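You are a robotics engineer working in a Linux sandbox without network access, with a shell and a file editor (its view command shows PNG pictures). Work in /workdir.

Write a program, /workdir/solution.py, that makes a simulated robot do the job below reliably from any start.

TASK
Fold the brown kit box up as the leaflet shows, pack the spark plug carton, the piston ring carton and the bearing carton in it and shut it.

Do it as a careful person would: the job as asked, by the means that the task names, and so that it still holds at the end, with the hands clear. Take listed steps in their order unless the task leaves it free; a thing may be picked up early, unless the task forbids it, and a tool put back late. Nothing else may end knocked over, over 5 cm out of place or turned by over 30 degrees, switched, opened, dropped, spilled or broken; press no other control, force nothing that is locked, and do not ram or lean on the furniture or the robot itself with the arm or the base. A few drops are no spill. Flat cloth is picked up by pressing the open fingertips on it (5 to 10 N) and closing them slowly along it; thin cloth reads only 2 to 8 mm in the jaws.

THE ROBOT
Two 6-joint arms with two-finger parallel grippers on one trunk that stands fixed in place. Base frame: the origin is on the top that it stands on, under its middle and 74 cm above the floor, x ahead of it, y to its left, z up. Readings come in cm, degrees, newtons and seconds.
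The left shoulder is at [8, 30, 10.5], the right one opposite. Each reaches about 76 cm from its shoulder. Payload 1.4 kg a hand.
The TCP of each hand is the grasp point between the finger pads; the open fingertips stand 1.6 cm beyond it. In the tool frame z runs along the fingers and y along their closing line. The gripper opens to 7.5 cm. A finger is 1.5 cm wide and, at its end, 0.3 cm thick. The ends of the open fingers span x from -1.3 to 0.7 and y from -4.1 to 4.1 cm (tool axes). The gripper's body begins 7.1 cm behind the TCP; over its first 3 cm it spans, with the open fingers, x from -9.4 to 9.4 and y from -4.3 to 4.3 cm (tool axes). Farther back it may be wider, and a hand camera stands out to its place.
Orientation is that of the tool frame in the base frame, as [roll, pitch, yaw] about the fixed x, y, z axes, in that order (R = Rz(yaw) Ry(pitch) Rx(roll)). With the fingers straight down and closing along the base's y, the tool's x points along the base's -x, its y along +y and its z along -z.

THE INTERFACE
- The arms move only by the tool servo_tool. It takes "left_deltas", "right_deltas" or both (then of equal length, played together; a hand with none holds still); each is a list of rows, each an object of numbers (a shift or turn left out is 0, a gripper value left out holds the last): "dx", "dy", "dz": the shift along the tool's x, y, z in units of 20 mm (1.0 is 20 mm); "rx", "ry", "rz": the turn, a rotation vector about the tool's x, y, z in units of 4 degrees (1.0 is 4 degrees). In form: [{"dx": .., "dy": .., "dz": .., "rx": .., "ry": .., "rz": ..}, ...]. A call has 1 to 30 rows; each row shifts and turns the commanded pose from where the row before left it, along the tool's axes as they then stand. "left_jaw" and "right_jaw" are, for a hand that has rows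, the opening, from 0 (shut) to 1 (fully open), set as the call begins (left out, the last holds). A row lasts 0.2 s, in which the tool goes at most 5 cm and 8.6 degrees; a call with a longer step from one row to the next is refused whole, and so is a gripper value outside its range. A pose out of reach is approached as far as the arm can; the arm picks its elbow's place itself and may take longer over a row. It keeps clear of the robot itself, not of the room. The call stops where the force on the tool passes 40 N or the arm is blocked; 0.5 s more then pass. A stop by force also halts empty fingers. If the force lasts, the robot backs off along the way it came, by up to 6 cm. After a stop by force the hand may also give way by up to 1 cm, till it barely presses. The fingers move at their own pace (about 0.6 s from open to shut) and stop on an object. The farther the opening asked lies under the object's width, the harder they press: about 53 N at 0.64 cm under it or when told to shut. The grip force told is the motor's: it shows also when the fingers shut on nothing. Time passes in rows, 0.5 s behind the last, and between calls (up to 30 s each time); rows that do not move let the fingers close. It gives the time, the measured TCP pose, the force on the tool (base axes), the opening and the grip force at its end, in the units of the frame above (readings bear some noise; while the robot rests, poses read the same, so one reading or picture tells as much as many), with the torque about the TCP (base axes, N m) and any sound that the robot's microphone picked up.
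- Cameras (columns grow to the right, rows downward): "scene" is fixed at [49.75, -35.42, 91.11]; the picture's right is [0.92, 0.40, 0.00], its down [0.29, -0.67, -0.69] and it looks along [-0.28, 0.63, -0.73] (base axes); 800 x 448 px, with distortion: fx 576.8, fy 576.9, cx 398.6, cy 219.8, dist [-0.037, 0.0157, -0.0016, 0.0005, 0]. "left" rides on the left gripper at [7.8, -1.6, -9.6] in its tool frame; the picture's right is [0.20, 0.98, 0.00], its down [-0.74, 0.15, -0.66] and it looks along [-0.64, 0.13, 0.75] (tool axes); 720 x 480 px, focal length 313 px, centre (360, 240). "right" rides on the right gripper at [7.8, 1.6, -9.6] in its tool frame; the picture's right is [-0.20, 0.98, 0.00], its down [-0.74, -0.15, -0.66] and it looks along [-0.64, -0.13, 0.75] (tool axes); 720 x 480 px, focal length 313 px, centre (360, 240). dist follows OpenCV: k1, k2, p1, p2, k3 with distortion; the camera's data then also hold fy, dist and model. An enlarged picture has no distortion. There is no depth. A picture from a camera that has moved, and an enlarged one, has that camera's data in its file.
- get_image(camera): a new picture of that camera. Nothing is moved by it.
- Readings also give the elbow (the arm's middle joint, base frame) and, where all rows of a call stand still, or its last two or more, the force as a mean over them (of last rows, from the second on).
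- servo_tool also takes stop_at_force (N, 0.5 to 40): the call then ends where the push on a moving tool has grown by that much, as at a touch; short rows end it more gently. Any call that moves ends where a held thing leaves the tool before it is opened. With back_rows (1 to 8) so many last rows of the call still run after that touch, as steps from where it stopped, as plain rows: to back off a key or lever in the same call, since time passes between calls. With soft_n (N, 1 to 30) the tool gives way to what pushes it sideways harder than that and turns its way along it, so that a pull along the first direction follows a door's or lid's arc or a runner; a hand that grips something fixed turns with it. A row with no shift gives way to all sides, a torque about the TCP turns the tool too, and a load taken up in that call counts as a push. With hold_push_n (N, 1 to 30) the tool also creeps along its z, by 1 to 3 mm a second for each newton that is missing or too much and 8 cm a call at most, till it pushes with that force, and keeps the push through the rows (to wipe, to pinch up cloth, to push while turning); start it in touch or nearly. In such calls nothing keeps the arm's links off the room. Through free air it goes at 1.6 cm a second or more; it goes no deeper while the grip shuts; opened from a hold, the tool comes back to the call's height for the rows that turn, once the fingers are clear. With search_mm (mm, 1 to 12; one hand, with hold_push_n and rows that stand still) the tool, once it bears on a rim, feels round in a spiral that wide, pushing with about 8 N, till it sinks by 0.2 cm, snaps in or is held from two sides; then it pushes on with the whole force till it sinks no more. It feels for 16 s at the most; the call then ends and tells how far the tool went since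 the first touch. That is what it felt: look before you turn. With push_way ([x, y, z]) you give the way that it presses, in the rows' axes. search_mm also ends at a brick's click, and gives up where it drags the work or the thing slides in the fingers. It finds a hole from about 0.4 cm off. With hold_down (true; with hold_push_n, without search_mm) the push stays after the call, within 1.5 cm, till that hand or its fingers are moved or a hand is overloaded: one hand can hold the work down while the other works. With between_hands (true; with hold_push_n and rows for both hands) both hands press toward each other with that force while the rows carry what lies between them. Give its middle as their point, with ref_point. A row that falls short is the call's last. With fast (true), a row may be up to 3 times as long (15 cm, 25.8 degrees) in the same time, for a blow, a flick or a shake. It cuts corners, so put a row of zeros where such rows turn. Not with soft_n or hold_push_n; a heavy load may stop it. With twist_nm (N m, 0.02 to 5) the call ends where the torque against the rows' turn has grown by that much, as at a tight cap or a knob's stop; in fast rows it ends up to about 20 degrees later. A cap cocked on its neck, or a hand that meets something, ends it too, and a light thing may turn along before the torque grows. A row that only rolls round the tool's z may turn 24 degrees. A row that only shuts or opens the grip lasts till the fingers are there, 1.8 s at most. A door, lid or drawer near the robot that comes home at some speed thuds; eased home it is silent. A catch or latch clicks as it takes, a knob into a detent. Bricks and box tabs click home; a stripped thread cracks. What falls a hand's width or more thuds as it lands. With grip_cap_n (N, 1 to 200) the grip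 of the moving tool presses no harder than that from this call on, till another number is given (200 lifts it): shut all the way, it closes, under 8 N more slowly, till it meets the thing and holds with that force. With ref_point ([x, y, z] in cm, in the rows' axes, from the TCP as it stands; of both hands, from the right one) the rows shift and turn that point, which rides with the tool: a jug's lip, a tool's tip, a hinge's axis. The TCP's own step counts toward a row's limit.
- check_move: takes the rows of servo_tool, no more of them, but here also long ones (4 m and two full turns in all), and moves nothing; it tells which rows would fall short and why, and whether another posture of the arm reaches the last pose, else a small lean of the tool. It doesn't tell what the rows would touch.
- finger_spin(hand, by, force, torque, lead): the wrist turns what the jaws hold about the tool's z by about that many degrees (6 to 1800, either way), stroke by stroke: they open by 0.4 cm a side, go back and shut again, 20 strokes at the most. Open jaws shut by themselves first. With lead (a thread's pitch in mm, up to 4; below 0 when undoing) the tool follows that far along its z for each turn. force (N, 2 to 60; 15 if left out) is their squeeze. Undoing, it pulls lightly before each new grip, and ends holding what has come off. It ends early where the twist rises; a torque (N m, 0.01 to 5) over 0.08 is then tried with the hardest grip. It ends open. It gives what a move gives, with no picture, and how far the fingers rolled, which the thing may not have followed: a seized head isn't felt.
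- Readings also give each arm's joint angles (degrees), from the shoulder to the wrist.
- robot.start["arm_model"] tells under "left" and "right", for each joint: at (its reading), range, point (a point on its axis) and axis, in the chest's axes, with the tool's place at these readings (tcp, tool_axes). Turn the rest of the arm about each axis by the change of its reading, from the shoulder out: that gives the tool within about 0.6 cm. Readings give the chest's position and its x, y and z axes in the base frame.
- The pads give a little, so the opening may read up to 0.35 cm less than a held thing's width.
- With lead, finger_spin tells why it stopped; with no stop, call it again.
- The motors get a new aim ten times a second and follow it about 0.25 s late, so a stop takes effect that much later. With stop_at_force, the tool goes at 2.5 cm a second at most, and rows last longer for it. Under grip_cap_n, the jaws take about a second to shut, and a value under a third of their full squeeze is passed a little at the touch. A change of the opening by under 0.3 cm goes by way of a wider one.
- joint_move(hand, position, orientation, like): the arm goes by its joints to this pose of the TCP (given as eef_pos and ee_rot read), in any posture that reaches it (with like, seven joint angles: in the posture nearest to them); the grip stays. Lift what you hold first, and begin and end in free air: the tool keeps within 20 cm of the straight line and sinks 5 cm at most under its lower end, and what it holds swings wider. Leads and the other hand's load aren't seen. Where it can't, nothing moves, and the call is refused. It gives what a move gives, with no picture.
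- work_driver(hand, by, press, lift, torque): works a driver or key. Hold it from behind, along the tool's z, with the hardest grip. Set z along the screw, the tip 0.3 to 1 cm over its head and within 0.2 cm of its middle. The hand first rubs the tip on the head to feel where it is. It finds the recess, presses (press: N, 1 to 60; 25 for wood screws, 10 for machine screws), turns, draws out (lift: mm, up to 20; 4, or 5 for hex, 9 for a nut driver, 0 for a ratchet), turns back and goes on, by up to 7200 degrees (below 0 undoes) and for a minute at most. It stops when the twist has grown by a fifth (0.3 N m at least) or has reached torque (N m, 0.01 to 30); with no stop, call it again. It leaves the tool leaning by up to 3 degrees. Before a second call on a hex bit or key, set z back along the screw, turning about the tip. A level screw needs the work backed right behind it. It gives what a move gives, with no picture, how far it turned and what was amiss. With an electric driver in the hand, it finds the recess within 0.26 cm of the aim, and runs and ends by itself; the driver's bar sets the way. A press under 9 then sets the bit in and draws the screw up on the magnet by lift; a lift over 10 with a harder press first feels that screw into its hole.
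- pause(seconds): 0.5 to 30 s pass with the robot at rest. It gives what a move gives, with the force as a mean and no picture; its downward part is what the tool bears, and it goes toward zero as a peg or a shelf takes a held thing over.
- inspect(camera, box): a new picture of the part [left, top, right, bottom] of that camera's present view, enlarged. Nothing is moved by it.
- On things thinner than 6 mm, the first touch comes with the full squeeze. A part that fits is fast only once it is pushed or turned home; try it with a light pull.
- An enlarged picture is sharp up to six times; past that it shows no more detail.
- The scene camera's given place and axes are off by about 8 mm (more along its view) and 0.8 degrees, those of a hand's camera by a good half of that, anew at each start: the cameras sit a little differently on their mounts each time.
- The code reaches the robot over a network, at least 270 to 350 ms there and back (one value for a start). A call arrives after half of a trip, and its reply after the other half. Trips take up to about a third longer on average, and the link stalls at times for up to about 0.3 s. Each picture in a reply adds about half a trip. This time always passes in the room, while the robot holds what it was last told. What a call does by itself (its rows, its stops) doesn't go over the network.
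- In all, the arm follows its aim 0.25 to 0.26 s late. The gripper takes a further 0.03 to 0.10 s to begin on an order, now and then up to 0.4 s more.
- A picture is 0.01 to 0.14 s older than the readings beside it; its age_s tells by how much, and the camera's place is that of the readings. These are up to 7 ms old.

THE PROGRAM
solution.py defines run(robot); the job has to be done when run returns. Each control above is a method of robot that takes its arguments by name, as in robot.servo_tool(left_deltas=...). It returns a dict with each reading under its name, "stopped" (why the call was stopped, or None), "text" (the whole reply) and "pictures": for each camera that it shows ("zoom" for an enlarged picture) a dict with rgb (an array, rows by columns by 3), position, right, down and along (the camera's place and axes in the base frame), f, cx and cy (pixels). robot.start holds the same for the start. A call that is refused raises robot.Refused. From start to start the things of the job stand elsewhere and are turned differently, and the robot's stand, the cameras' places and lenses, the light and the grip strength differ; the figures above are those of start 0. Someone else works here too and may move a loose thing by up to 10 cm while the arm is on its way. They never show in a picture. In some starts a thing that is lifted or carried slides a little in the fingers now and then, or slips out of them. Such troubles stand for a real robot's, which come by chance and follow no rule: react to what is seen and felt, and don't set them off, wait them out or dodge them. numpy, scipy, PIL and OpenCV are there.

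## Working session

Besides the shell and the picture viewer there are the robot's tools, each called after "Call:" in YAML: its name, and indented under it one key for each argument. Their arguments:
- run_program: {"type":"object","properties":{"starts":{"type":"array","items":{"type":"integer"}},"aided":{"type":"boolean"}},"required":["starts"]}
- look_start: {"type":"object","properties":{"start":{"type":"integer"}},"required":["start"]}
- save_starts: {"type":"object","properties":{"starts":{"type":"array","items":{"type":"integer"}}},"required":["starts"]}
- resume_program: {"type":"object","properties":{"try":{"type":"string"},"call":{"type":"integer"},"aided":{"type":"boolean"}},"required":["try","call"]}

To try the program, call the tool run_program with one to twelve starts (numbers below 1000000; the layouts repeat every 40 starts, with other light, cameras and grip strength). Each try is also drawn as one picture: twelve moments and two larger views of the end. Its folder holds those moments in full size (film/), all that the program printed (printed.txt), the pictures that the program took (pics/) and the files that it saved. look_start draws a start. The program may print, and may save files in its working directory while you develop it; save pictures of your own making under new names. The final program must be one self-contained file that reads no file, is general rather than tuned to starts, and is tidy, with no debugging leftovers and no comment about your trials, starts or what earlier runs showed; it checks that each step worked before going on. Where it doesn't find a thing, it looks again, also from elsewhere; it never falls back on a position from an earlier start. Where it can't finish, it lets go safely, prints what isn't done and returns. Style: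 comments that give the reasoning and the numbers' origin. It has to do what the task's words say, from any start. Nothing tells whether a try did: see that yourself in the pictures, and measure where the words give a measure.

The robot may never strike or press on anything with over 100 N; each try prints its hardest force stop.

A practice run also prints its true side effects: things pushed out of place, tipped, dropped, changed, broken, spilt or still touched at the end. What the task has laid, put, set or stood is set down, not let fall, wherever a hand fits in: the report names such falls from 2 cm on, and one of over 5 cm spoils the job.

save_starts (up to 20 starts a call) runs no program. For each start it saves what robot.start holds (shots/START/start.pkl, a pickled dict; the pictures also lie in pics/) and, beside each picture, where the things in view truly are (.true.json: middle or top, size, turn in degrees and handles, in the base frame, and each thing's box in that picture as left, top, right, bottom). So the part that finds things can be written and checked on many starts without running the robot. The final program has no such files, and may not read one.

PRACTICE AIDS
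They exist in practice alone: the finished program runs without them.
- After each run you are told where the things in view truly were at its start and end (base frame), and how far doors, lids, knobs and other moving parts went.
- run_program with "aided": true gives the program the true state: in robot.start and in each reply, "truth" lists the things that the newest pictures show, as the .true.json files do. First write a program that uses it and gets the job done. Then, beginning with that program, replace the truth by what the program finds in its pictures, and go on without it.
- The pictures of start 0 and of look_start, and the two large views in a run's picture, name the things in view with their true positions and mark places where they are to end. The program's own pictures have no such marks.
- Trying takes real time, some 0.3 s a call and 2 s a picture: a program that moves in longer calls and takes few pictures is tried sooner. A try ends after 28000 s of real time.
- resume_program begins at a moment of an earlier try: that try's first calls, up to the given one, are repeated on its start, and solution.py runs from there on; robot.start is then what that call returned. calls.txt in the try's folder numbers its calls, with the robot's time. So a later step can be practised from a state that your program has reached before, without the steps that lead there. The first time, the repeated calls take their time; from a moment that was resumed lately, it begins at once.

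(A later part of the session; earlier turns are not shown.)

```bash
cd /workdir && cat src/e_fold.py
```

```text
# ---------------------------------------------------------------- hand movements at the box

DOWN = np.diag([-1.0, 1, -1])
Aim = namedtuple("Aim", "pose force point")
Step = namedtuple("Step", "hand aims jaw grip step still exact with_next", defaults=(None, None, 2.0, 0, False, False))


class Hold:
    """A hand in a frame: fingers down, closing along its x, the camera toward one end of its y (flip),
    tipped toward -y by tilt. A lean is toward +x."""

    def __init__(self, frame, flip, tilt=0):
        self.frame, self.flip, self.tilt = frame, flip, tilt

    def at(self, x, y, z, lean=0, finger=0, push=(0, 0, 0)):
        """Puts the point of the tips' line that lies finger cm from its middle at (x, y, z)."""
        axes = rot(Y, lean) @ rot(X, self.tilt) @ rot(Z, -90 * self.flip) @ DOWN
        # The tips are 1.2 cm wide, and a tipped hand leads with a corner.
        point = vec(-0.6 * self.flip * np.sign(self.tilt), finger * self.flip, TIP)
        return Aim(self.frame @ pose(axes, vec(x, y, z) - axes @ point), self.frame[:3, :3] @ push, point)

    def along(self, angle, radius, y=0, **rest):
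        """The fingers along a panel that is folded by angle, their tips radius from its crease."""
        return self.at(radius * cos(angle), y, radius * sin(angle), 90 - angle, **rest)


def postures(aims, frames, hand):
    """Joint aims (frames, aims, 6) for aims that are given in each of these frames."""
    poses, forces, points = map(np.array, zip(*aims))
    frames = np.array(frames)
    q = joints(frames[:, None] @ poses, hand)
    loaded = forces.any(1)
    if loaded.any():
        forces = np.einsum("fij,aj->fai", frames[:, :3, :3], forces[loaded])
        q[:, loaded] += give(q[:, loaded].reshape(-1, 6), hand, forces.reshape(-1, 3),
                             np.tile(points[loaded], (len(frames), 1))).reshape(len(frames), -1, 6)
    return q


def script_room(script, frames, card=np.zeros((0, 3))):
    """The least room that the arms have in a list of steps, for each frame it could be played in.
    A hand that pushes is checked both where it is and where it is aimed."""
    frames, room = np.array(frames), np.full(len(frames), 9.0)
    held = {hand: np.tile(joints(parked(hand), hand), (2, len(frames), 1)) for hand in HANDS}
    for hand, aims, *_ in script:
        aims = aims[:-1:3] + aims[-1:]
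        for loaded in (0, 1):
            fit = room > 0
            if not aims or not fit.any():
                continue
            q = postures([aim._replace(force=aim.force * loaded) for aim in aims], frames[fit], hand)
            held[hand][loaded, fit], q = q[:, -1], q.reshape(-1, 6)
            other = held[OTHER[hand]][loaded, fit].repeat(len(aims), 0)
            gaps = np.minimum(own_room(q, hand, loaded), arms_gap({hand: q, OTHER[hand]: other}) - 0.5)
            if not loaded:
                # Card gives way, and the balls are some 5 mm too large: a touch counts as still enough room.
                points = (card @ frames[fit, :3, :3].transpose(0, 2, 1) + frames[fit, None, :3, 3]).repeat(len(aims), 0)
                gaps = np.minimum(gaps, 2.8 + 1.5 * wrist_gap(q, hand, points))
            room[fit] = np.minimum(room[fit], gaps.reshape(fit.sum(), -1).min(1))
    return room


def moved(aim, by, force=None):
    return Aim(by @ aim.pose, by[:3, :3] @ aim.force if force is None else force, aim.point)


def chain(*parts):
    """Where a run of panels ends in a crease's frame; each is given by its length and its angle to the bench."""
    return sum(length * vec(cos(angle), 0, sin(angle)) for length, angle in parts)


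def pinch_up(box, hand, flip, tilt, y, name):
    hold, press = Hold(box.crease(name), flip, tilt), 28
    x = -1.5
    width = WIDTHS[name] * cos(box.angles[name]) - x - 0.2

    def pressed(opening):
        return hold.at(x, y, 0.05, 3, -opening / 2, -press * Z)._replace(point=vec(0, -0.2 * opening * flip, TIP))

    return [Step(hand, [hold.at(x, y, 3.5, 3, -OPEN / 2)], jaw=OPEN),
            Step(hand, [hold.at(x, y, 0.2, 3, -OPEN / 2), pressed(OPEN)], step=1, still=1),
            Step(hand, [pressed(width)], jaw=0, grip=15, still=6),
            Step(hand, [hold.at(x, y, 0.05, -lean, -width / 2, -press * Z) for lean in range(0, 41, 8)], step=1),
            Step(hand, [hold.at(x, y, 0.2, -30, -OPEN / 2)], jaw=OPEN, still=1),
            Step(hand, [hold.at(x, y, 4, -15, -OPEN / 2)])]


def scoop(box, hand, flip, tilt, y, name):
    hold, opening, lean = Hold(CREASES[name], flip, tilt), 3.0, 36
    edge, _, high = apply(np.linalg.inv(CREASES[name]) @ box.panels[name] @ CREASES[name], WIDTHS[name] * X)
    depth = min(2.8, high / cos(lean))
    x, z = edge - depth * sin(lean) - 0.5, high - depth * cos(lean) - 0.1
    return [Step(hand, [hold.at(edge + 1.2, y, max(4, high + 1), lean, opening / 2)], jaw=opening),
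            Step(hand, [hold.at(edge + 1.2, y, z, lean, opening / 2), hold.at(x, y, z, lean, opening / 2)], step=1.5),
            Step(hand, [hold.at(x - 0.5, y, z + 0.5, lean)], jaw=0, grip=35, step=0.4, still=3)]


def grip_wall(box, hand, flip, tilt, y, name):
    hold, angle = Hold(box.crease(name), flip, tilt), box.angles[name]
    return [Step(hand, [hold.along(angle, WIDTHS[name] + 2.5, y)], jaw=3.5),
            Step(hand, [hold.along(angle + 3, 2.3, y)]),
            Step(hand, [], jaw=0, grip=45, still=3)]


def crease_over(box, hand, flip, tilt, y, name, top):
    hold, angle, width = Hold(box.crease(name), flip, tilt), box.angles[name], WIDTHS[name]
    taking, rest = (scoop if angle < 45 else grip_wall)(box, hand, flip, tilt, y, name), 0.68 * top - 17
    return taking + [
        Step(hand, [hold.along(a, 2.3, y, push=vec(1, 0, min(0, 80 - a) / 12))
                    for a in np.linspace(max(54, angle), top, 10)], still=24),
        Step(hand, [hold.along(a, 2.5, y) for a in np.linspace(top, rest + 20, 5)]),
        Step(hand, [hold.along(rest + 8, 3, y)], jaw=4, still=1),
        Step(hand, [hold.along(rest + 2, width + 2.5, y)])]


def set_wall(box, hand, flip, tilt, y, name, angle):
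    hold = Hold(box.crease(name), flip, tilt)
    return grip_wall(box, hand, flip, tilt, y, name) + [
        Step(hand, [hold.along(angle, 2.3, y, push=-3 * Z)], still=2),
        Step(hand, [hold.along(angle, 2.3, y)], jaw=3.5, still=1),
        Step(hand, [hold.along(angle, 8, y)])]


def pin(hand, y, flip, heading, lean):
    """Three steps: over a point of the box's middle line, down on it with 21 N, and up again. The hand leans
    toward a heading, away from the other. Its fingers widen to one side, so their tips stand to the other."""
    hold = Hold(planar(0, y, heading), flip)
    over, touch, press = (hold.at(0, 1.6 * flip, z, lean, push=-force * Z) for z, force in ((8, 0), (0.6, 0), (0.3, 21)))
    return [Step(hand, [over], jaw=0.5, step=3), Step(hand, [touch, press], step=1.5), Step(hand, [touch, over], step=3)]


def wipe_ear(box, hand, flip, lean, name, top):
    s, e = np.sign(PANELS[name][1])
    side = box.angles[PANELS[name][0]]
    hold, radius, opening = Hold(np.eye(4), e, -42 * e), 4.2, 4.5

    def at(angle, z=0, force=0):
        x = HALF_WIDTH - radius * sin(angle) + (0.3 + 3 * cos(side)) * max(cos(angle), 0)
        z += np.interp(angle, (-5, 50, 110), (1.1, 1.9, 1.4)) + radius * cos(side) * max(sin(angle), 0)
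        return hold.at(s * x, e * (HALF_DEPTH + radius * cos(angle)), z, s * np.interp(angle, (50, 100), (8, 0)),
                       s * opening / 2, force * vec(-s * cos(angle), -e * sin(angle), 0))

    start = min(box.angles[name], 60) - 24
    *down, up = pin(OTHER[hand], 14 if e < 0 else -9.5, flip, -90 * e, lean)
    return down + [
        Step(hand, [at(start, 6.5)], jaw=opening),
        Step(hand, [at(start)], exact=True),
        Step(hand, [at(a, force=1 + a / 80) for a in np.linspace(start + 20, top, 10)], step=1.5, still=16),
        Step(hand, [at(110), at(80), at(65), at(65, 6)]), up]


def lead_front(box, hand, flip, tilt):
    """Takes the inner wall and leads the front wall up by it, to 75 degrees; it then rests at about 45."""
    hold = Hold(CREASES["front wall"], flip, tilt)
    *down, up = pin(OTHER[hand], 4, -flip, 90, 42)

    def at(wall, curl, force=0, along=2.9):
        place = chain((WALL, wall), (WIDTHS["wall top"], wall + curl / 4), (along, wall + curl))
        return hold.at(*place, 90 - wall - curl, push=force * vec(-1, 0, -0.3))

    return down + scoop(box, hand, flip, tilt, 0, "inner wall") + [
        Step(hand, [at(*angles, 5) for angles in np.linspace((5, 50), (75, 25), 7)], still=12),
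        Step(hand, [at(56, 25, 3), at(40, 25)]),
        Step(hand, [], jaw=3.5, still=1),
        Step(hand, [at(42, 25, along=7.5)]), up]


def crease_top(box, hand, flip, tilt, y):
    """The wall top is too narrow to fold by itself, so the jaws clamp it together with the inner wall, their tips
    at its crease. They turn to 138 degrees, pressing the front wall down; the crease then rests at about 60."""
    hold, wall = Hold(CREASES["front wall"], flip, tilt), box.angles["front wall"]
    inner = sum(box.angles[name] for name in FRONT)
    start = max(wall + 8, inner - 17)

    def at(wall, angle, force=0, out=0):
        return hold.at(*chain((WALL + 0.05, wall), (out, inner)) + y * Y, 90 - angle, push=-force * Z)

    return [Step(hand, [at(wall, inner, out=7.5)], jaw=3.5),
            Step(hand, [at(wall, start, out=1), at(wall - 2, start)], step=1.5, exact=True),
            Step(hand, [], jaw=0, grip=200, still=3),
            Step(hand, [at(*each) for each in np.linspace((wall - 4, start + 12, 2), (8, 138, 8.6), 7)], still=18),
            Step(hand, [at(20, 136, 4), at(34, 132, 2), at(28, 98)]),
            Step(hand, [], jaw=3, still=1),
            Step(hand, [hold.at(3, y, 9.5, -10)])]


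def roll_front(box, hand, flip, tilt):
    hold, push = Hold(CREASES["front wall"], flip, tilt), 9
    *down, up = pin(OTHER[hand], 4.3, -flip, 90, 53)

    def at(lean, opening, radius=3.6, wall=90, push=push, weight=2):
        return hold.at(*chain((radius, wall), (0.2, wall - 90)), lean, opening / 2, chain((push, wall + 90), (weight, -90)))

    def before(x, z, lean=56):
        return hold.at(x, 0, z, lean, OPEN / 2)

    return down + [
        Step(hand, [before(9, 9, 20), before(11, 5)], jaw=OPEN),
        Step(hand, [before(8, 1.5), before(5, 0.6), before(3.4, 0.6)]),
        Step(hand, [at(56, OPEN, wall=wall, push=push * wall / 90) for wall in range(30, 91, 15)], step=1.5),
        Step(hand, [at(38, 5)], jaw=5, grip=40, step=1),
        Step(hand, [at(20, 3.4)], jaw=3.4, step=1),
        Step(hand, [at(5, 3.4, 3.1, weight=3), at(0, 3.4, 1, weight=6)], step=1),
        Step(hand, [at(0, 1, 1, push=push / 2, weight=0)], jaw=0, grip=200, step=1, still=3),
        Step(hand, [hold.at(-0.3, 0, 2.6)], jaw=3, still=2),
        Step(hand, [hold.at(-0.3, 0, 8.5)]), up]


LID = WIDTHS["lid"]
RAISED = {"back wall": 90, "lid": 58}


def behind_lid(flip, tilt, wall, lid, along=9.5, off=0.3, force=2, inward=0):
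    angle = wall + lid
    return Hold(CREASES["back wall"], flip, tilt).at(
        *chain((WALL, wall), (along, angle), (off, angle - 90)), np.clip(195 - angle, 42, 62),
        push=chain((force, angle + 90), (inward, 180)))


def before_flap(y, z, force=0):
    return Hold(np.eye(4), -1, 45).at(0, y - 0.95, z - 0.74, push=force * Y)


def flap_edge(box):
    return apply(box.panels["lid flap"], (0, 29.5, 0))[1:]


def raise_lid(box, hand, flip, tilt, front_flip, front_tilt):
    hold, other, at = Hold(CREASES["back wall"], flip, tilt), OTHER[hand], partial(behind_lid, flip, tilt)
    wall, lid, flap = (box.angles[name] for name in ("back wall", "lid", "lid flap"))

    def on_front(y, z, push=(0, 0, 0)):
        return Hold(pose(rot(Z, 90)), front_flip, front_tilt).at(y, 0, z, -60, push=push)

    def under_flap(wall, force=0):
        bend = wall * 13 / 12
        return hold.at(*chain((WALL, wall), (LID, bend), (1.4, bend + flap), (0.3, bend + flap - 90)),
                       min(62, 48 + wall / 2), push=chain((force, wall + 90), (-2.5 * force, wall)))

    steps = []
    if wall + lid < 125:
        steps += [Step(other, [on_front(-5.2, 9)], jaw=0),
                  Step(other, [on_front(-5.2, 6), on_front(-5.2, 5.7, (2, 0, -14))], step=1.5, still=1)]
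    release = [Step(other, [on_front(-5.2, 6.2), on_front(-11, 7.5)])] if steps else []
    if wall < 15:
        steps += [Step(hand, [hold.at(23, 0, 7, 48), moved(under_flap(wall), planar(0, 2.5, 0))], jaw=0),
                  Step(hand, [under_flap(wall)] + [under_flap(angle, 1.4) for angle in np.linspace(wall, 80, 8)], still=8),
                  Step(hand, [under_flap(45, 0.7), under_flap(24, 0.3), at(18, 0, 15.5, 0, 0)])]
        wall = 15
    start, (y, z) = at(wall, lid, 11, 2.8, 0), flap_edge(box.folded(RAISED))
    return steps + [
        Step(hand, [moved(start, planar(0, 5, 0)), start], jaw=0),
        Step(hand, [at(*each) for each in np.linspace((wall, lid, 11), (90, min(lid + 9, 60), 9.5), 5)]
             + [at(91, angle) for angle in (20, 32, 42) if angle > lid + 9]),
        *release,
        Step(hand, [at(90, 60)], step=1, still=1),
        Step(other, [before_flap(y - 4, z - 1)], jaw=4)]


def tuck_flap(box, hand):
    y, z = flap_edge(box) - (0, 1)
    return [Step(hand, [before_flap(y - 4, z), before_flap(y - 1.2, z)], exact=True),
            Step(hand, [before_flap(y, z), before_flap(y / 2 - 2.4, z / 4 + 5.25, 2.5), before_flap(-4.6, 7, 4)], step=1)]


def press_home(hand, flip, tilt):
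    at = partial(behind_lid, flip, tilt)
    return [Step(hand, [at(85, 80, force=7, inward=2)], step=1),
            Step(OTHER[hand], [before_flap(-9, 7.5)]),
            Step(hand, [at(90, 92, force=8)], step=1, still=14),
            Step(hand, [at(90, 90, off=1, force=0), at(90, 90, off=8, force=0)])]


def shut_lid(box, hand, flip, tilt, *front):
    return raise_lid(box, hand, flip, tilt, *front) + tuck_flap(box.folded(RAISED), OTHER[hand]) + press_home(hand, flip, tilt)


def slide(gripping, frames):
    """Takes hold of a thing in three steps and slides it through these frames, against 1 to 2 N of friction."""
    over, onto, grip = gripping
    hand, held = onto.hand, onto.aims[-1]
    ways = headings(np.array(frames)[:, :3] @ held.pose[:, 3])
    return [step._replace(aims=[moved(aim, frames[0]) for aim in step.aims]) for step in gripping] + [
        Step(hand, [moved(held, frame, 1.5 * way) for frame, way in zip(frames, ways)], step=2.5, still=1),
        Step(hand, [moved(held, frames[-1], 0 * Z)], jaw=3, still=1),
        Step(hand, [moved(over.aims[0], frames[-1])])]


def slide_box(box, hand, flip, tilt, name, frames):
    return slide(grip_wall(box, hand, flip, tilt, 0, name), frames)


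def slide_tray(hand, flip, tilt, spot, frames):
    """The rim stands only 6 mm over the tray's floor, so the inner fingertip rests on that as the jaws shut."""
    hold = Hold(planar(*spot), flip, tilt)
    return slide([Step(hand, [hold.at(0, 0, 4)], jaw=3.2),
                  Step(hand, [hold.at(0, 0, 0.35, push=-4 * Z)], step=1.2),
                  Step(hand, [], jaw=0, grip=200, still=3)], frames)


def headings(points):
    ways = np.gradient(points, axis=0)
    return ways / np.hypot(np.linalg.norm(ways, axis=1), 0.3)[:, None]


def drag(hand, spot, frames):
    """Four steps that slide flat card through these frames under the shut fingertips, the wrist at ease.
    They hold on it with a friction of about 1, and it on the bench with about 0.4."""
    press, points = 12, frames[:, :2] @ vec(*spot, 0, 1)
    holds = [Hold(planar(*point, atan2(y, x) - 90), -1, np.clip(np.hypot(x, y) - 34, 0, 20))
             for point, (x, y) in zip(points, points - arm_root(hand)[:2])]
    return [Step(hand, [holds[0].at(0, 0, 4)], jaw=0.5),
            Step(hand, [holds[0].at(0, 0, 0.3), holds[0].at(0, 0, 0, push=-press * Z)]),
            Step(hand, [hold.at(0, 0, 0, push=press * (0.45 * way @ hold.frame[:2, :3] - Z))
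                        for hold, way in zip(holds, headings(points))], step=2.5, still=2),
            Step(hand, [holds[-1].at(0, 0, z, push=-force * Z) for z, force in ((0, press), (0.3, 0), (4, 0))])]


def shove(hand, flip, frames):
    """Pushes the shut box along by its front wall; two fingertips wide apart keep it from turning."""
    hold = Hold(np.eye(4), flip, 35 - 10 * flip)
    aims = [hold.at(0, -11, 8), hold.at(0, -11, 2), hold.at(0, -8.1, 2)]
    return [Step(hand, [moved(aim, frames[0]) for aim in aims], jaw=OPEN),
            Step(hand, [moved(aims[2], frame) for frame in frames] + [moved(aim, frames[-1]) for aim in aims[::-1]], step=1.5)]


def take(hand, hold, opening):
    """The fingertips go to 3 mm over the tray's floor."""
    return [Step(hand, [hold.at(0, 0, 6.5)], jaw=OPEN, exact=True),
            Step(hand, [hold.at(0, 0, 3.2)], jaw=opening, exact=True),
            Step(hand, [hold.at(0, 0, 0.7)], step=1.2, exact=True),
            Step(hand, [], jaw=0, grip=25, still=5),
            Step(hand, [hold.at(0, 0, 7.5)], step=1.5)]


def lay(hand, hold, opening):
    """The carton is eased down till the soft arm leans on it a little; only then do the jaws open."""
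    return [Step(hand, [hold.at(0, 0, 7.5), hold.at(0, 0, 3.4)], exact=True),
            Step(hand, [hold.at(0, 0, 0.35)], step=0.8, still=1),
            Step(hand, [], jaw=opening, still=2),
            Step(hand, [hold.at(0, 0, 7.5)], step=1.5)]
```

```bash
cd /workdir && cat src/f_job.py
```

```text
# ---------------------------------------------------------------- the job

FLIPS = (1, -1)
ORIGIN = (0, 0, 0)
SIDES = ("left side", "right side")
AMPLE = 3.5  # room that still suffices when the box comes to lie 2 cm or 5 degrees off
# The pole and the arms' feet; only flat card passes under them.
POSTS = vec((0, 0), *choices([5], (-36, -30, -24, 24, 30, 36)))
# Where each carton goes on the box's floor, and the heading along which the jaws close there. All keep
# 1 cm or more from one another and from where the lid's wings and flap come down.
BERTHS = {"spark plug carton": (0, 3.6, 90), "piston ring carton": (-3.4, -1.4, 0), "bearing carton": (3.5, -1.1, 0)}


def frames_of(places):
    x, y, yaw = np.reshape(places, (-1, 3)).T
    return np.array([[cos(yaw), -sin(yaw), 0 * x, x], [sin(yaw), cos(yaw), 0 * x, y],
                     [0 * x, 0 * x, 1 + 0 * x, 0 * x], [0 * x, 0 * x, 0 * x, 1 + 0 * x]]).transpose(2, 0, 1)


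def is_near(place, goal, distance, turn):
    return np.hypot(*(goal - place)[:2]) < distance and abs(wrap(goal[2] - place[2])) < turn


def holds(tilts, spots):
    """The ways to put a hand to a thing, the plainest first."""
    return [(hand, flip, tilt, spot) for tilt, spot, hand, flip in choices(tilts, spots, HANDS, FLIPS)]


def roomiest(script, ways, frame=np.eye(4), *card):
    """The first way to play a script that has ample room, else the one with the most; and that room."""
    best = (ways[0], -np.inf)
    for way in ways:
        if (room := script_room(script(*way), [frame], *card)[0]) > best[1]:
            best = (way, room)
        if room > 2.5:
            break
    return best


def slide_way(thing, goal, turn, low, high):
    """Places that lead a thing to goal, drawn in where it would reach beyond the least or the greatest x and y."""
    shift = (goal - thing.place)[:2]
    way = thing.place + np.linspace(0, 1, 3 + int(np.hypot(*shift) / 4 + abs(turn) / 10))[:, None] * (*shift, turn)
    reach = frames_of(way)[:, :2, :3] @ np.vstack(thing.at(ORIGIN).pieces()).T
    way[1:-1, :2] = np.clip(way[:, :2], low - reach.min(2), high - reach.max(2))[1:-1]
    return way


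def tray_way(tray, goal):
    return slide_way(tray, goal, wrap(goal[2] - tray.place[2]), (12, -99), (FAR_LIMIT, 99))


def plan_slide(script, ways, places):
    """The steps for as many of these places as one hold lasts, and the last of them."""
    for count in range(len(places), 1, -1):
        sliding = partial(script, frames=frames_of(places[:count]))
        way, room = roomiest(sliding, ways)
        if room > 1.5:
            break
    return sliding(*way), places[count - 1]


def drag_track(hand, spot, places):
    """A hand's steps for dragging, and its posture and room at each of the places."""
    steps = drag(hand, spot, frames_of(places))
    q, aimed = joints([aim.pose for aim in steps[2].aims], hand), postures(steps[2].aims, [np.eye(4)], hand)[0]
    return steps, q, np.minimum(own_room(q, hand), own_room(aimed, hand, True))


def plan_drag(box, places):
    """The steps that drag the flat blank as far along these places as one hold lasts, and where it gets to.
    It takes two hands to turn it. Where only one reaches, that tows it by a point ahead of its middle, unturned."""
    spots = [(3 * np.mean(outline, 0) + 2 * vec(*corner)) / 5 for name, (*_, outline) in PANELS.items() for corner in outline
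             if box.panels[name][2, 2] > cos(8) and name in ("floor", "lid", "front wall", *SIDES)]
    tracks = [[(spot, *track) for spot in spots if (track := drag_track(hand, spot, places))[2][0] > 2] for hand in HANDS]
    best = (3, None)
    for (spot, left, q_left, left_room), (other_spot, right, q_right, right_room) in choices(*tracks):
        if (span := np.linalg.norm(spot - other_spot)) > 18:
            room = np.min([left_room, right_room, arms_gap({"left": q_left, "right": q_right}) - 1], 0)
            count = np.cumprod(room > 2).sum()
            steps = left[:2] + right[:2] + [step for n in (2, 3) for step in (left[n]._replace(with_next=True), right[n])]
            best = max(best, (count + room[:count].min(initial=5) / 10 + span / 100, steps, places[count - 1]), key=first)
    return best[1] and best[1:]


def plan_tow(box, places):
    way = box.frame[:2, :2].T @ (places[-1] - places[0])[:2]
    spot = vec(0, 5.5) + 4 * way / np.hypot(*way)
    count, hand = max((np.cumprod(drag_track(hand, spot, places)[2] > 1).sum(), hand) for hand in HANDS)
    places = places[:max(count, 2)]
    return drag(hand, spot, frames_of(places)), places[-1]


class Job:
    def __init__(self, arms, eyes):
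        self.arms, self.eyes = arms, eyes
        self.box = self.tray = self.tray_home = self.cartons = self.tray_hand = None
        self.wary = True

    # ------------------------------------------------------------ looking and acting

    def look(self, *outcomes, place=None):
        """Finds the box after a step that should have left it at place, or with one of these sets of angles."""
        guesses = [self.box.folded(angles) for angles in outcomes] if place is None else [self.box.at(place)]
        guesses.append(self.box)
        self.keep_above(guesses)
        self.box = self.eyes.find_box(guesses, outcomes[0] if outcomes else ())
        self.keep_above([self.box])

    def keep_above(self, boxes):
        self.arms.safe_height = max(9, *(box.edge_points()[:, 2].max() + 2.5 for box in boxes))

    def check_unmoved(self, hand):
        """Someone may have moved the box while the hand was on its way. After an alarm it is looked for
        with care, so the next check is left out."""
        self.wary = not self.wary or self.eyes.glance(hand, self.box) is not None
        if not self.wary:
            raise Trouble("the box is no longer where it was")

    def play(self, steps, frame=np.eye(4), away=HANDS, check=None):
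        """Plays steps in a frame; the hands that are away travel there first. Tells whether all went through."""
        arms, away, leader, ways = self.arms, set(away), steps[0].hand, {}
        aims = [postures(step.aims, [frame], step.hand)[0] if step.aims else [] for step in steps]
        try:
            if away:
                own = np.vstack([q for step, q in zip(steps, aims) if step.hand == leader and step.aims])
                gap = arms_gap({leader: own, OTHER[leader]: arms.posture(OTHER[leader])}).min()
                if gap < 5 or arms.route(leader, tool_pose(own[0], leader))[1] < 1:
                    arms.park(OTHER[leader])
            for step, q in zip(steps, aims):
                hand = step.hand
                ways[hand] = [tool_pose(each, hand) for each in q]
                if hand in away:
                    away.remove(hand)
                    arms.travel(hand, ways[hand][0], step.jaw)
                    if check and hand == leader:
                        check(hand)
                if not step.with_next:
                    arms.move(ways, {} if step.jaw is None else {hand: step.jaw}, step.grip, step.step, still=step.still)
                    ways = {}
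                if step.exact:
                    arms.settle(hand)
        except Trouble as trouble:
            print("Backing off:", trouble)
            arms.back_off()
            return False
        return True

    def work(self, script, ways, *outcomes, **given):
        """Plays a script at the box in the best of these ways, and looks at what came of it."""
        script = partial(script, **given)
        way = self.make_room(script, ways, outcomes[0])
        self.play(script(self.box.at(ORIGIN), *way), self.box.frame, check=self.check_unmoved)
        self.look(*outcomes)

    # ------------------------------------------------------------ making room

    def clear_at(self, box, places, margin, slack=0):
        """Whether the box would lie clear of the robot and the leaflet at each place, and by margin of the tray."""
        outline = box.at(ORIGIN).edge_points()[::6]
        points = np.einsum("fij,nj->fni", frames_of(places)[:, :3], np.insert(outline, 3, 1, 1))
        at_post = (np.linalg.norm(points[:, :, None, :2] - POSTS, axis=3).min(2) < 7) & (outline[:, 2] > 0.7)
        return ~((self.tray.distance(points) < margin) | at_post | (points[..., 0] > FAR_LIMIT + min(slack, 1))).any(1)

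    def box_way(self, goal, turn):
        side = SIDE[self.tray_hand]
        near, far = sorted((side * (min(side * self.tray.pieces()[0][:, 1]) - 2.5), -99 * side))
        return slide_way(self.box, goal, turn, (-8, near), (FAR_LIMIT - 0.1, far))

    def way_to(self, goal):
        """The better of the two ways round to goal, after the count of its places that are not clear."""
        turn = wrap(goal[2] - self.box.place[2])
        turns = [turn] + [turn - np.copysign(360, turn)] * int(abs(turn) > 120)
        ways = [self.box_way(goal, turn) for turn in turns]
        return min(((np.sum(~self.clear_at(self.box, way, 1)[2:]), way) for way in ways), key=first)

    def move_box(self, goal):
        for attempt in range(8):
            if attempt and is_near(self.box.place, goal, 3, 7):
                return
            box, places = self.box.at(ORIGIN), self.way_to(goal)[1]
            if walls := [name for name in SIDES if box.angles[name] > 50]:
                steps, end = plan_slide(partial(slide_box, box), holds((0, 20, -20), walls), places)
            else:
                steps, end = plan_drag(self.box, places) or plan_tow(self.box, self.box_way(goal, 0)[:-1])
            self.play(steps, check=self.check_unmoved)
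            self.look(place=end)

    def move_tray(self, goal):
        for attempt in range(6):
            if is_near(self.tray.place, goal, 2, 8):
                return
            tray = self.tray
            cartons = np.vstack([carton.pieces(7)[0] for carton in self.cartons.values()])
            ways = holds((0, 12, -12), choices((6.3, -6.3), (0, -7, 7), [0]) + choices([0], (12.3, -12.3), [90]))
            rooms = [finger_room(slide_tray(*way, [tray.frame] * 2)[1].aims[0].pose, 3.2, cartons) for way in ways]
            ways = [way for way, room in zip(ways, rooms) if room >= min(0.6, np.median(rooms))]
            steps, end = plan_slide(slide_tray, ways, tray_way(tray, goal))
            self.play(steps, check=self.check_tray)
            self.tray = self.eyes.find_block(tray.at(end))
            for name, carton in self.cartons.items():
                if tray.distance(carton.frame[:3, 3]) < 0:
                    self.cartons[name] = carton.at(place_of(self.tray.frame @ np.linalg.inv(tray.frame) @ carton.frame))
        if not is_near(self.tray.place, goal, 4, 20):
            raise Trouble("the tray does not go where it should")

    def check_tray(self, hand):
        found = spot(self.eyes.picture(hand), self.tray, 12)
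        if found and not is_near(found.place, self.tray.place, 3, 15):
            raise Trouble("the tray is no longer where it was")

    def station(self, script, ways, outcome):
        """The place for the box that gives the arms most room for a script, for the least sliding."""
        box = self.box.at(ORIGIN)
        places = vec(*choices(range(16, 35, 2), range(-24, 25, 2), range(-180, 180, 8)))
        change = places - self.box.place
        costs = np.hypot(*change.T[:2]) / 40 + abs(wrap(change[:, 2])) / 120
        best = (-np.inf, self.box.place)
        for near in np.array_split(np.argsort(costs), 20):
            if best[0] > AMPLE - costs[near[0]]:
                break
            near = near[self.clear_at(box, places[near], 4.5) & self.clear_at(box.folded(outcome), places[near], 4.5)]
            rooms = np.zeros(len(near))
            for way in ways:
                short = rooms < AMPLE
                room = script_room(script(box, *way), frames_of(places[near[short]]), box.standing(outcome))
                rooms[short] = np.maximum(rooms[short], room)
            worth = np.minimum(rooms, AMPLE) - costs[near]
            for index in np.argsort(-worth)[:4]:
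                best = max(best, (worth[index] - self.way_to(places[near[index]])[0] / 2, places[near[index]]), key=first)
        return best[1]

    def make_room(self, script, ways, outcome):
        """The best way to play a script, after moving the box to where the arms have room for it."""
        for attempt in range(6):
            box = self.box.at(ORIGIN)
            way, room = roomiest(partial(script, box), ways, self.box.frame, box.standing(outcome))
            if room > 1.5 / (1 + attempt) and self.clear_at(box, [self.box.place], 3.5 / (1 + attempt), attempt)[0]:
                return way
            self.move_box(self.station(script, ways, outcome))
        raise Trouble("there is no room for the arms")

    # ------------------------------------------------------------ the steps

    def clear_bench(self):
        """The hands can work together only in the middle, so the tray is slid aside for the while,
        crosswise before one arm. That arm gets the box's front, which is the shorter end."""
        self.box, self.tray, self.cartons = self.eyes.find_all()
        self.tray_hand = "left" if self.tray.place[1] > self.box.place[1] else "right"
        side, yaw = SIDE[self.tray_hand], self.tray.place[2]
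        if min(self.tray.pieces()[0][:, 1] * side) < 23:
            self.tray_home = self.tray.place
            self.move_tray(vec(29.5, 31 * side, yaw + wrap(90 - yaw, 180)))
            self.look()
        self.move_box(vec(24, 0, 90 + 90 * side))
        self.box = self.eyes.find_box([self.box], count=8)

    def lift_edge(self, name):
        for attempt in range(5):
            if self.box.angles[name] + (name == "inner wall") * self.box.angles["wall top"] > 13:
                return
            self.work(pinch_up, holds((0, -10, 10), (0,) if "wing" in name else (0, -3, 3)), {name: 24}, name=name)
        raise Trouble(f"the {name} does not come off the bench")

    def fold_panel(self, name, top, rest):
        """One hold cannot turn from under a flat panel to far beyond upright, so a first fold goes to 112 degrees only."""
        ways = holds((0, -12, 12, -20, 20), (0,) if "wing" in name else (0, -3, 3))
        ears = {ear: -18 for ear in FOLDS if PANELS[ear][0] == name}
        for attempt in range(5):
            self.lift_edge(name)
            if self.box.angles[name] < 45:
                self.work(crease_over, ways, {name: 62}, name=name, top=112)
            if self.box.angles[name] >= 45 and top > 112:
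                self.work(crease_over, ways, {name: rest, **ears}, name=name, top=top)
            if self.box.angles[name] > rest - 5 - 2 * attempt:
                return
        raise Trouble(f"the {name} does not stay up")

    def far_first(self, names):
        """The arms have most room at the side of the box that is turned away from them."""
        return sorted(names, key=lambda name: -self.box.crease(name)[0, 3])

    def set_side(self, name, least, most):
        """A crease rests anywhere within some 10 degrees, and springs back by 3 from where it is led."""
        now = self.box.angles[name]
        if not least <= now <= most:
            angle = most + 1 if now < least else most - 5
            self.work(set_wall, holds((0, 20, -20, 35, -35), [0]), {name: most - 2}, name=name, angle=angle)

    def raise_sides(self):
        # The inner wall's edge can be pinched up only while there is nothing in the hand's way.
        self.lift_edge("inner wall")
        for side in self.far_first(SIDES):
            self.fold_panel(side, 155, 89)

    def fold_ear(self, name, top):
        side = PANELS[name][0]
        for attempt in range(4):
            self.set_side(side, 76, 86)
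            self.work(wipe_ear, choices(HANDS, FLIPS, (20, 35, 50)), {side: 82, name: 92}, name=name, top=top)
            if self.box.angles[name] > 87 - 3 * attempt:
                return
            top += 3 * (self.box.angles[name] > 70)
        raise Trouble(f"the {name} does not stay in")

    def fold_ears(self):
        for (end, top), side in choices((("back", 146), ("front", 144)), HANDS):
            self.fold_ear(f"{side} {end} ear", top)

    def lock_front(self):
        ways = [(hand, SIDE[hand], -tilt * SIDE[hand]) for tilt, hand in choices((10, 0, 20), HANDS)]
        led, creased, sprung, locked = (dict(zip(FRONT, angles)) for angles in ((45, 5, 18), (25, 62, 12), (52, 63, 30), (90, 83, 97)))
        for attempt in range(9):
            if self.box.angles["wall top"] + self.box.angles["inner wall"] > 55:
                for name in self.far_first(SIDES):
                    self.set_side(name, 88, 93)
                self.arms.heard = ""
                self.work(roll_front, ways, locked, sprung)
                if "click" in self.arms.heard and self.box.angles["front wall"] > 80:
                    self.box = self.box.folded(locked)
                    return
            elif self.box.angles["front wall"] > 30:
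                self.work(crease_top, holds((0, 10, -10, 20, -20), (0, -2, 2)), creased)
            else:
                self.lift_edge("inner wall")
                self.work(lead_front, ways, led)
        raise Trouble("the inner wall's tabs do not click into their slots")

    def plan_transfer(self, name):
        """A hand, its holds at the carton and at the berth, and the carton's width between the jaws."""
        carton, berth = self.cartons[name], self.box.frame @ planar(*BERTHS[name])
        edges = self.box.edge_points()
        around = np.vstack([edges[edges[:, 2] > 1]] + [self.cartons[other].pieces(7)[0] for other in BERTHS if other != name])
        plans = []
        for hand, flip, tilt, axis, turn in choices(HANDS, FLIPS, (0, 15, -15, 30, -30), (0, 1), (0, 180)):
            width = carton.size[axis]
            ends = [Hold(carton.frame @ planar(0, 0, 90 * axis), flip, tilt), Hold(berth @ planar(0, 0, turn), flip, tilt)]
            if width < OPEN - 1.5:
                room = script_room(take(hand, ends[0], OPEN) + lay(hand, ends[1], OPEN), [np.eye(4)])[0]
                fingers = [min(1, finger_room(hold.at(0, 0, 0.5).pose, width + wider, around)) for hold, wider in zip(ends, (2, 1))]
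                plans.append((min(room, 1.5) + min(room, 4) / 8 + sum(fingers) - abs(tilt) / 100, hand, *ends, width))
        return max(plans, key=first)[1:]

    def transfer(self, name):
        """Takes a carton to its berth. Tells whether it was still in the jaws when they laid it down."""
        arms, carton = self.arms, self.cartons[name]
        hand, source, berth, width = self.plan_transfer(name)
        # From just above it the camera sees the carton best, and whether it is still there.
        found = self.play(take(hand, source, OPEN)[:1]) and spot(self.eyes.picture(hand), carton, 2, 0.5)
        if not found:
            return False
        source.frame = found.frame @ np.linalg.inv(carton.frame) @ source.frame
        if not self.play(take(hand, source, width + 2.2)[1:], away=()) or arms.opening(hand) < 1.2:
            return False
        opening = arms.opening(hand) + 1.1
        self.play([Step(hand, [berth.at(0, 0, arms.safe_height)])])
        self.wary = not self.wary or self.eyes.glance(hand, self.box) is not None
        if arms.opening(hand) < 1.2:
            return False
        if not self.wary:
            self.play(lay(hand, source, opening))
            return False
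        self.cartons[name] = found.at(place_of(berth.frame @ np.linalg.inv(source.frame) @ found.frame))
        steps = lay(hand, berth, opening)
        held = self.play(steps[:2], away=()) and arms.opening(hand) > 1.2
        return self.play(steps[2:], away=()) and held

    def is_packed(self, carton):
        """The wings come down 8.4 cm from the middle, the flap 5.6 cm before it, and the back ears stand 6.4 behind."""
        x, y, _ = apply(np.linalg.inv(self.box.frame), carton.pieces()[0]).T
        return max(abs(x)) < 7.8 and min(y) > -5.1 and max(y) < 5.8

    def pack(self, name):
        laid = False
        for attempt in range(9):
            self.cartons[name] = self.eyes.find_block(self.cartons[name])
            if laid and self.is_packed(self.cartons[name]):
                return
            self.look()
            laid = self.transfer(name)
        if not self.is_packed(self.eyes.find_block(self.cartons[name])):
            raise Trouble("it does not come to lie in the box")

    def fold_lid_edges(self):
        for name in self.far_first(("left lid wing", "right lid wing")):
            self.fold_panel(name, 158, 93)
        self.fold_panel("lid flap", 112, 52)

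    def shut(self):
        ways = [(hand, flip, tilt, front_flip, front_tilt)
                for tilt, front_tilt, hand, flip, front_flip in choices((0, 20, -20), (0, 20, -20), HANDS, FLIPS, FLIPS)]
        for attempt in range(5):
            way = self.make_room(shut_lid, ways, RAISED)
            if self.play(raise_lid(self.box.at(ORIGIN), *way), self.box.frame, check=self.check_unmoved):
                box, front = self.box.folded(RAISED), OTHER[way[0]]
                box = self.eyes.glance(front, box, BACK) or box
                self.play(tuck_flap(box.at(ORIGIN), front) + press_home(*way[:3]), box.frame, away=())
            self.look(*(dict(zip(BACK, angles)) for angles in ((89, 92, 88), (85, 64, 70), (40, 35, 70))))
            if self.box.angles["back wall"] + self.box.angles["lid"] > 174:
                return
        raise Trouble("the lid does not stay shut")

    def return_tray(self):
        if self.tray_home is None:
            return
        self.tray = self.eyes.find_block(self.tray)
        way = [self.tray.at(place) for place in tray_way(self.tray, self.tray_home)]
        for attempt in range(4):
            places = self.box.place - np.arange(0, 50, 2)[:, None] * Y * SIDE[self.tray_hand]
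            gaps = vec(*(min(tray.distance(self.box.at(place).edge_points()).min() for tray in way) for place in places))
            if gaps[0] > 3:
                break
            steps, end = plan_slide(shove, choices(HANDS, FLIPS), places[:np.argmax(gaps > 5) + 1])
            self.play(steps, check=self.check_unmoved)
            self.look(place=end)
        self.move_tray(self.tray_home)

    def steps(self):
        return [("find the things and make room", self.clear_bench),
                ("raise the sides", self.raise_sides),
                ("fold the ears in", self.fold_ears),
                ("roll the front wall over and lock it", self.lock_front),
                ("fold the lid's wings and flap", self.fold_lid_edges),
                *((f"pack the {name}", partial(self.pack, name)) for name in BERTHS),
                ("shut the lid", self.shut),
                ("put the tray back", self.return_tray)]
```

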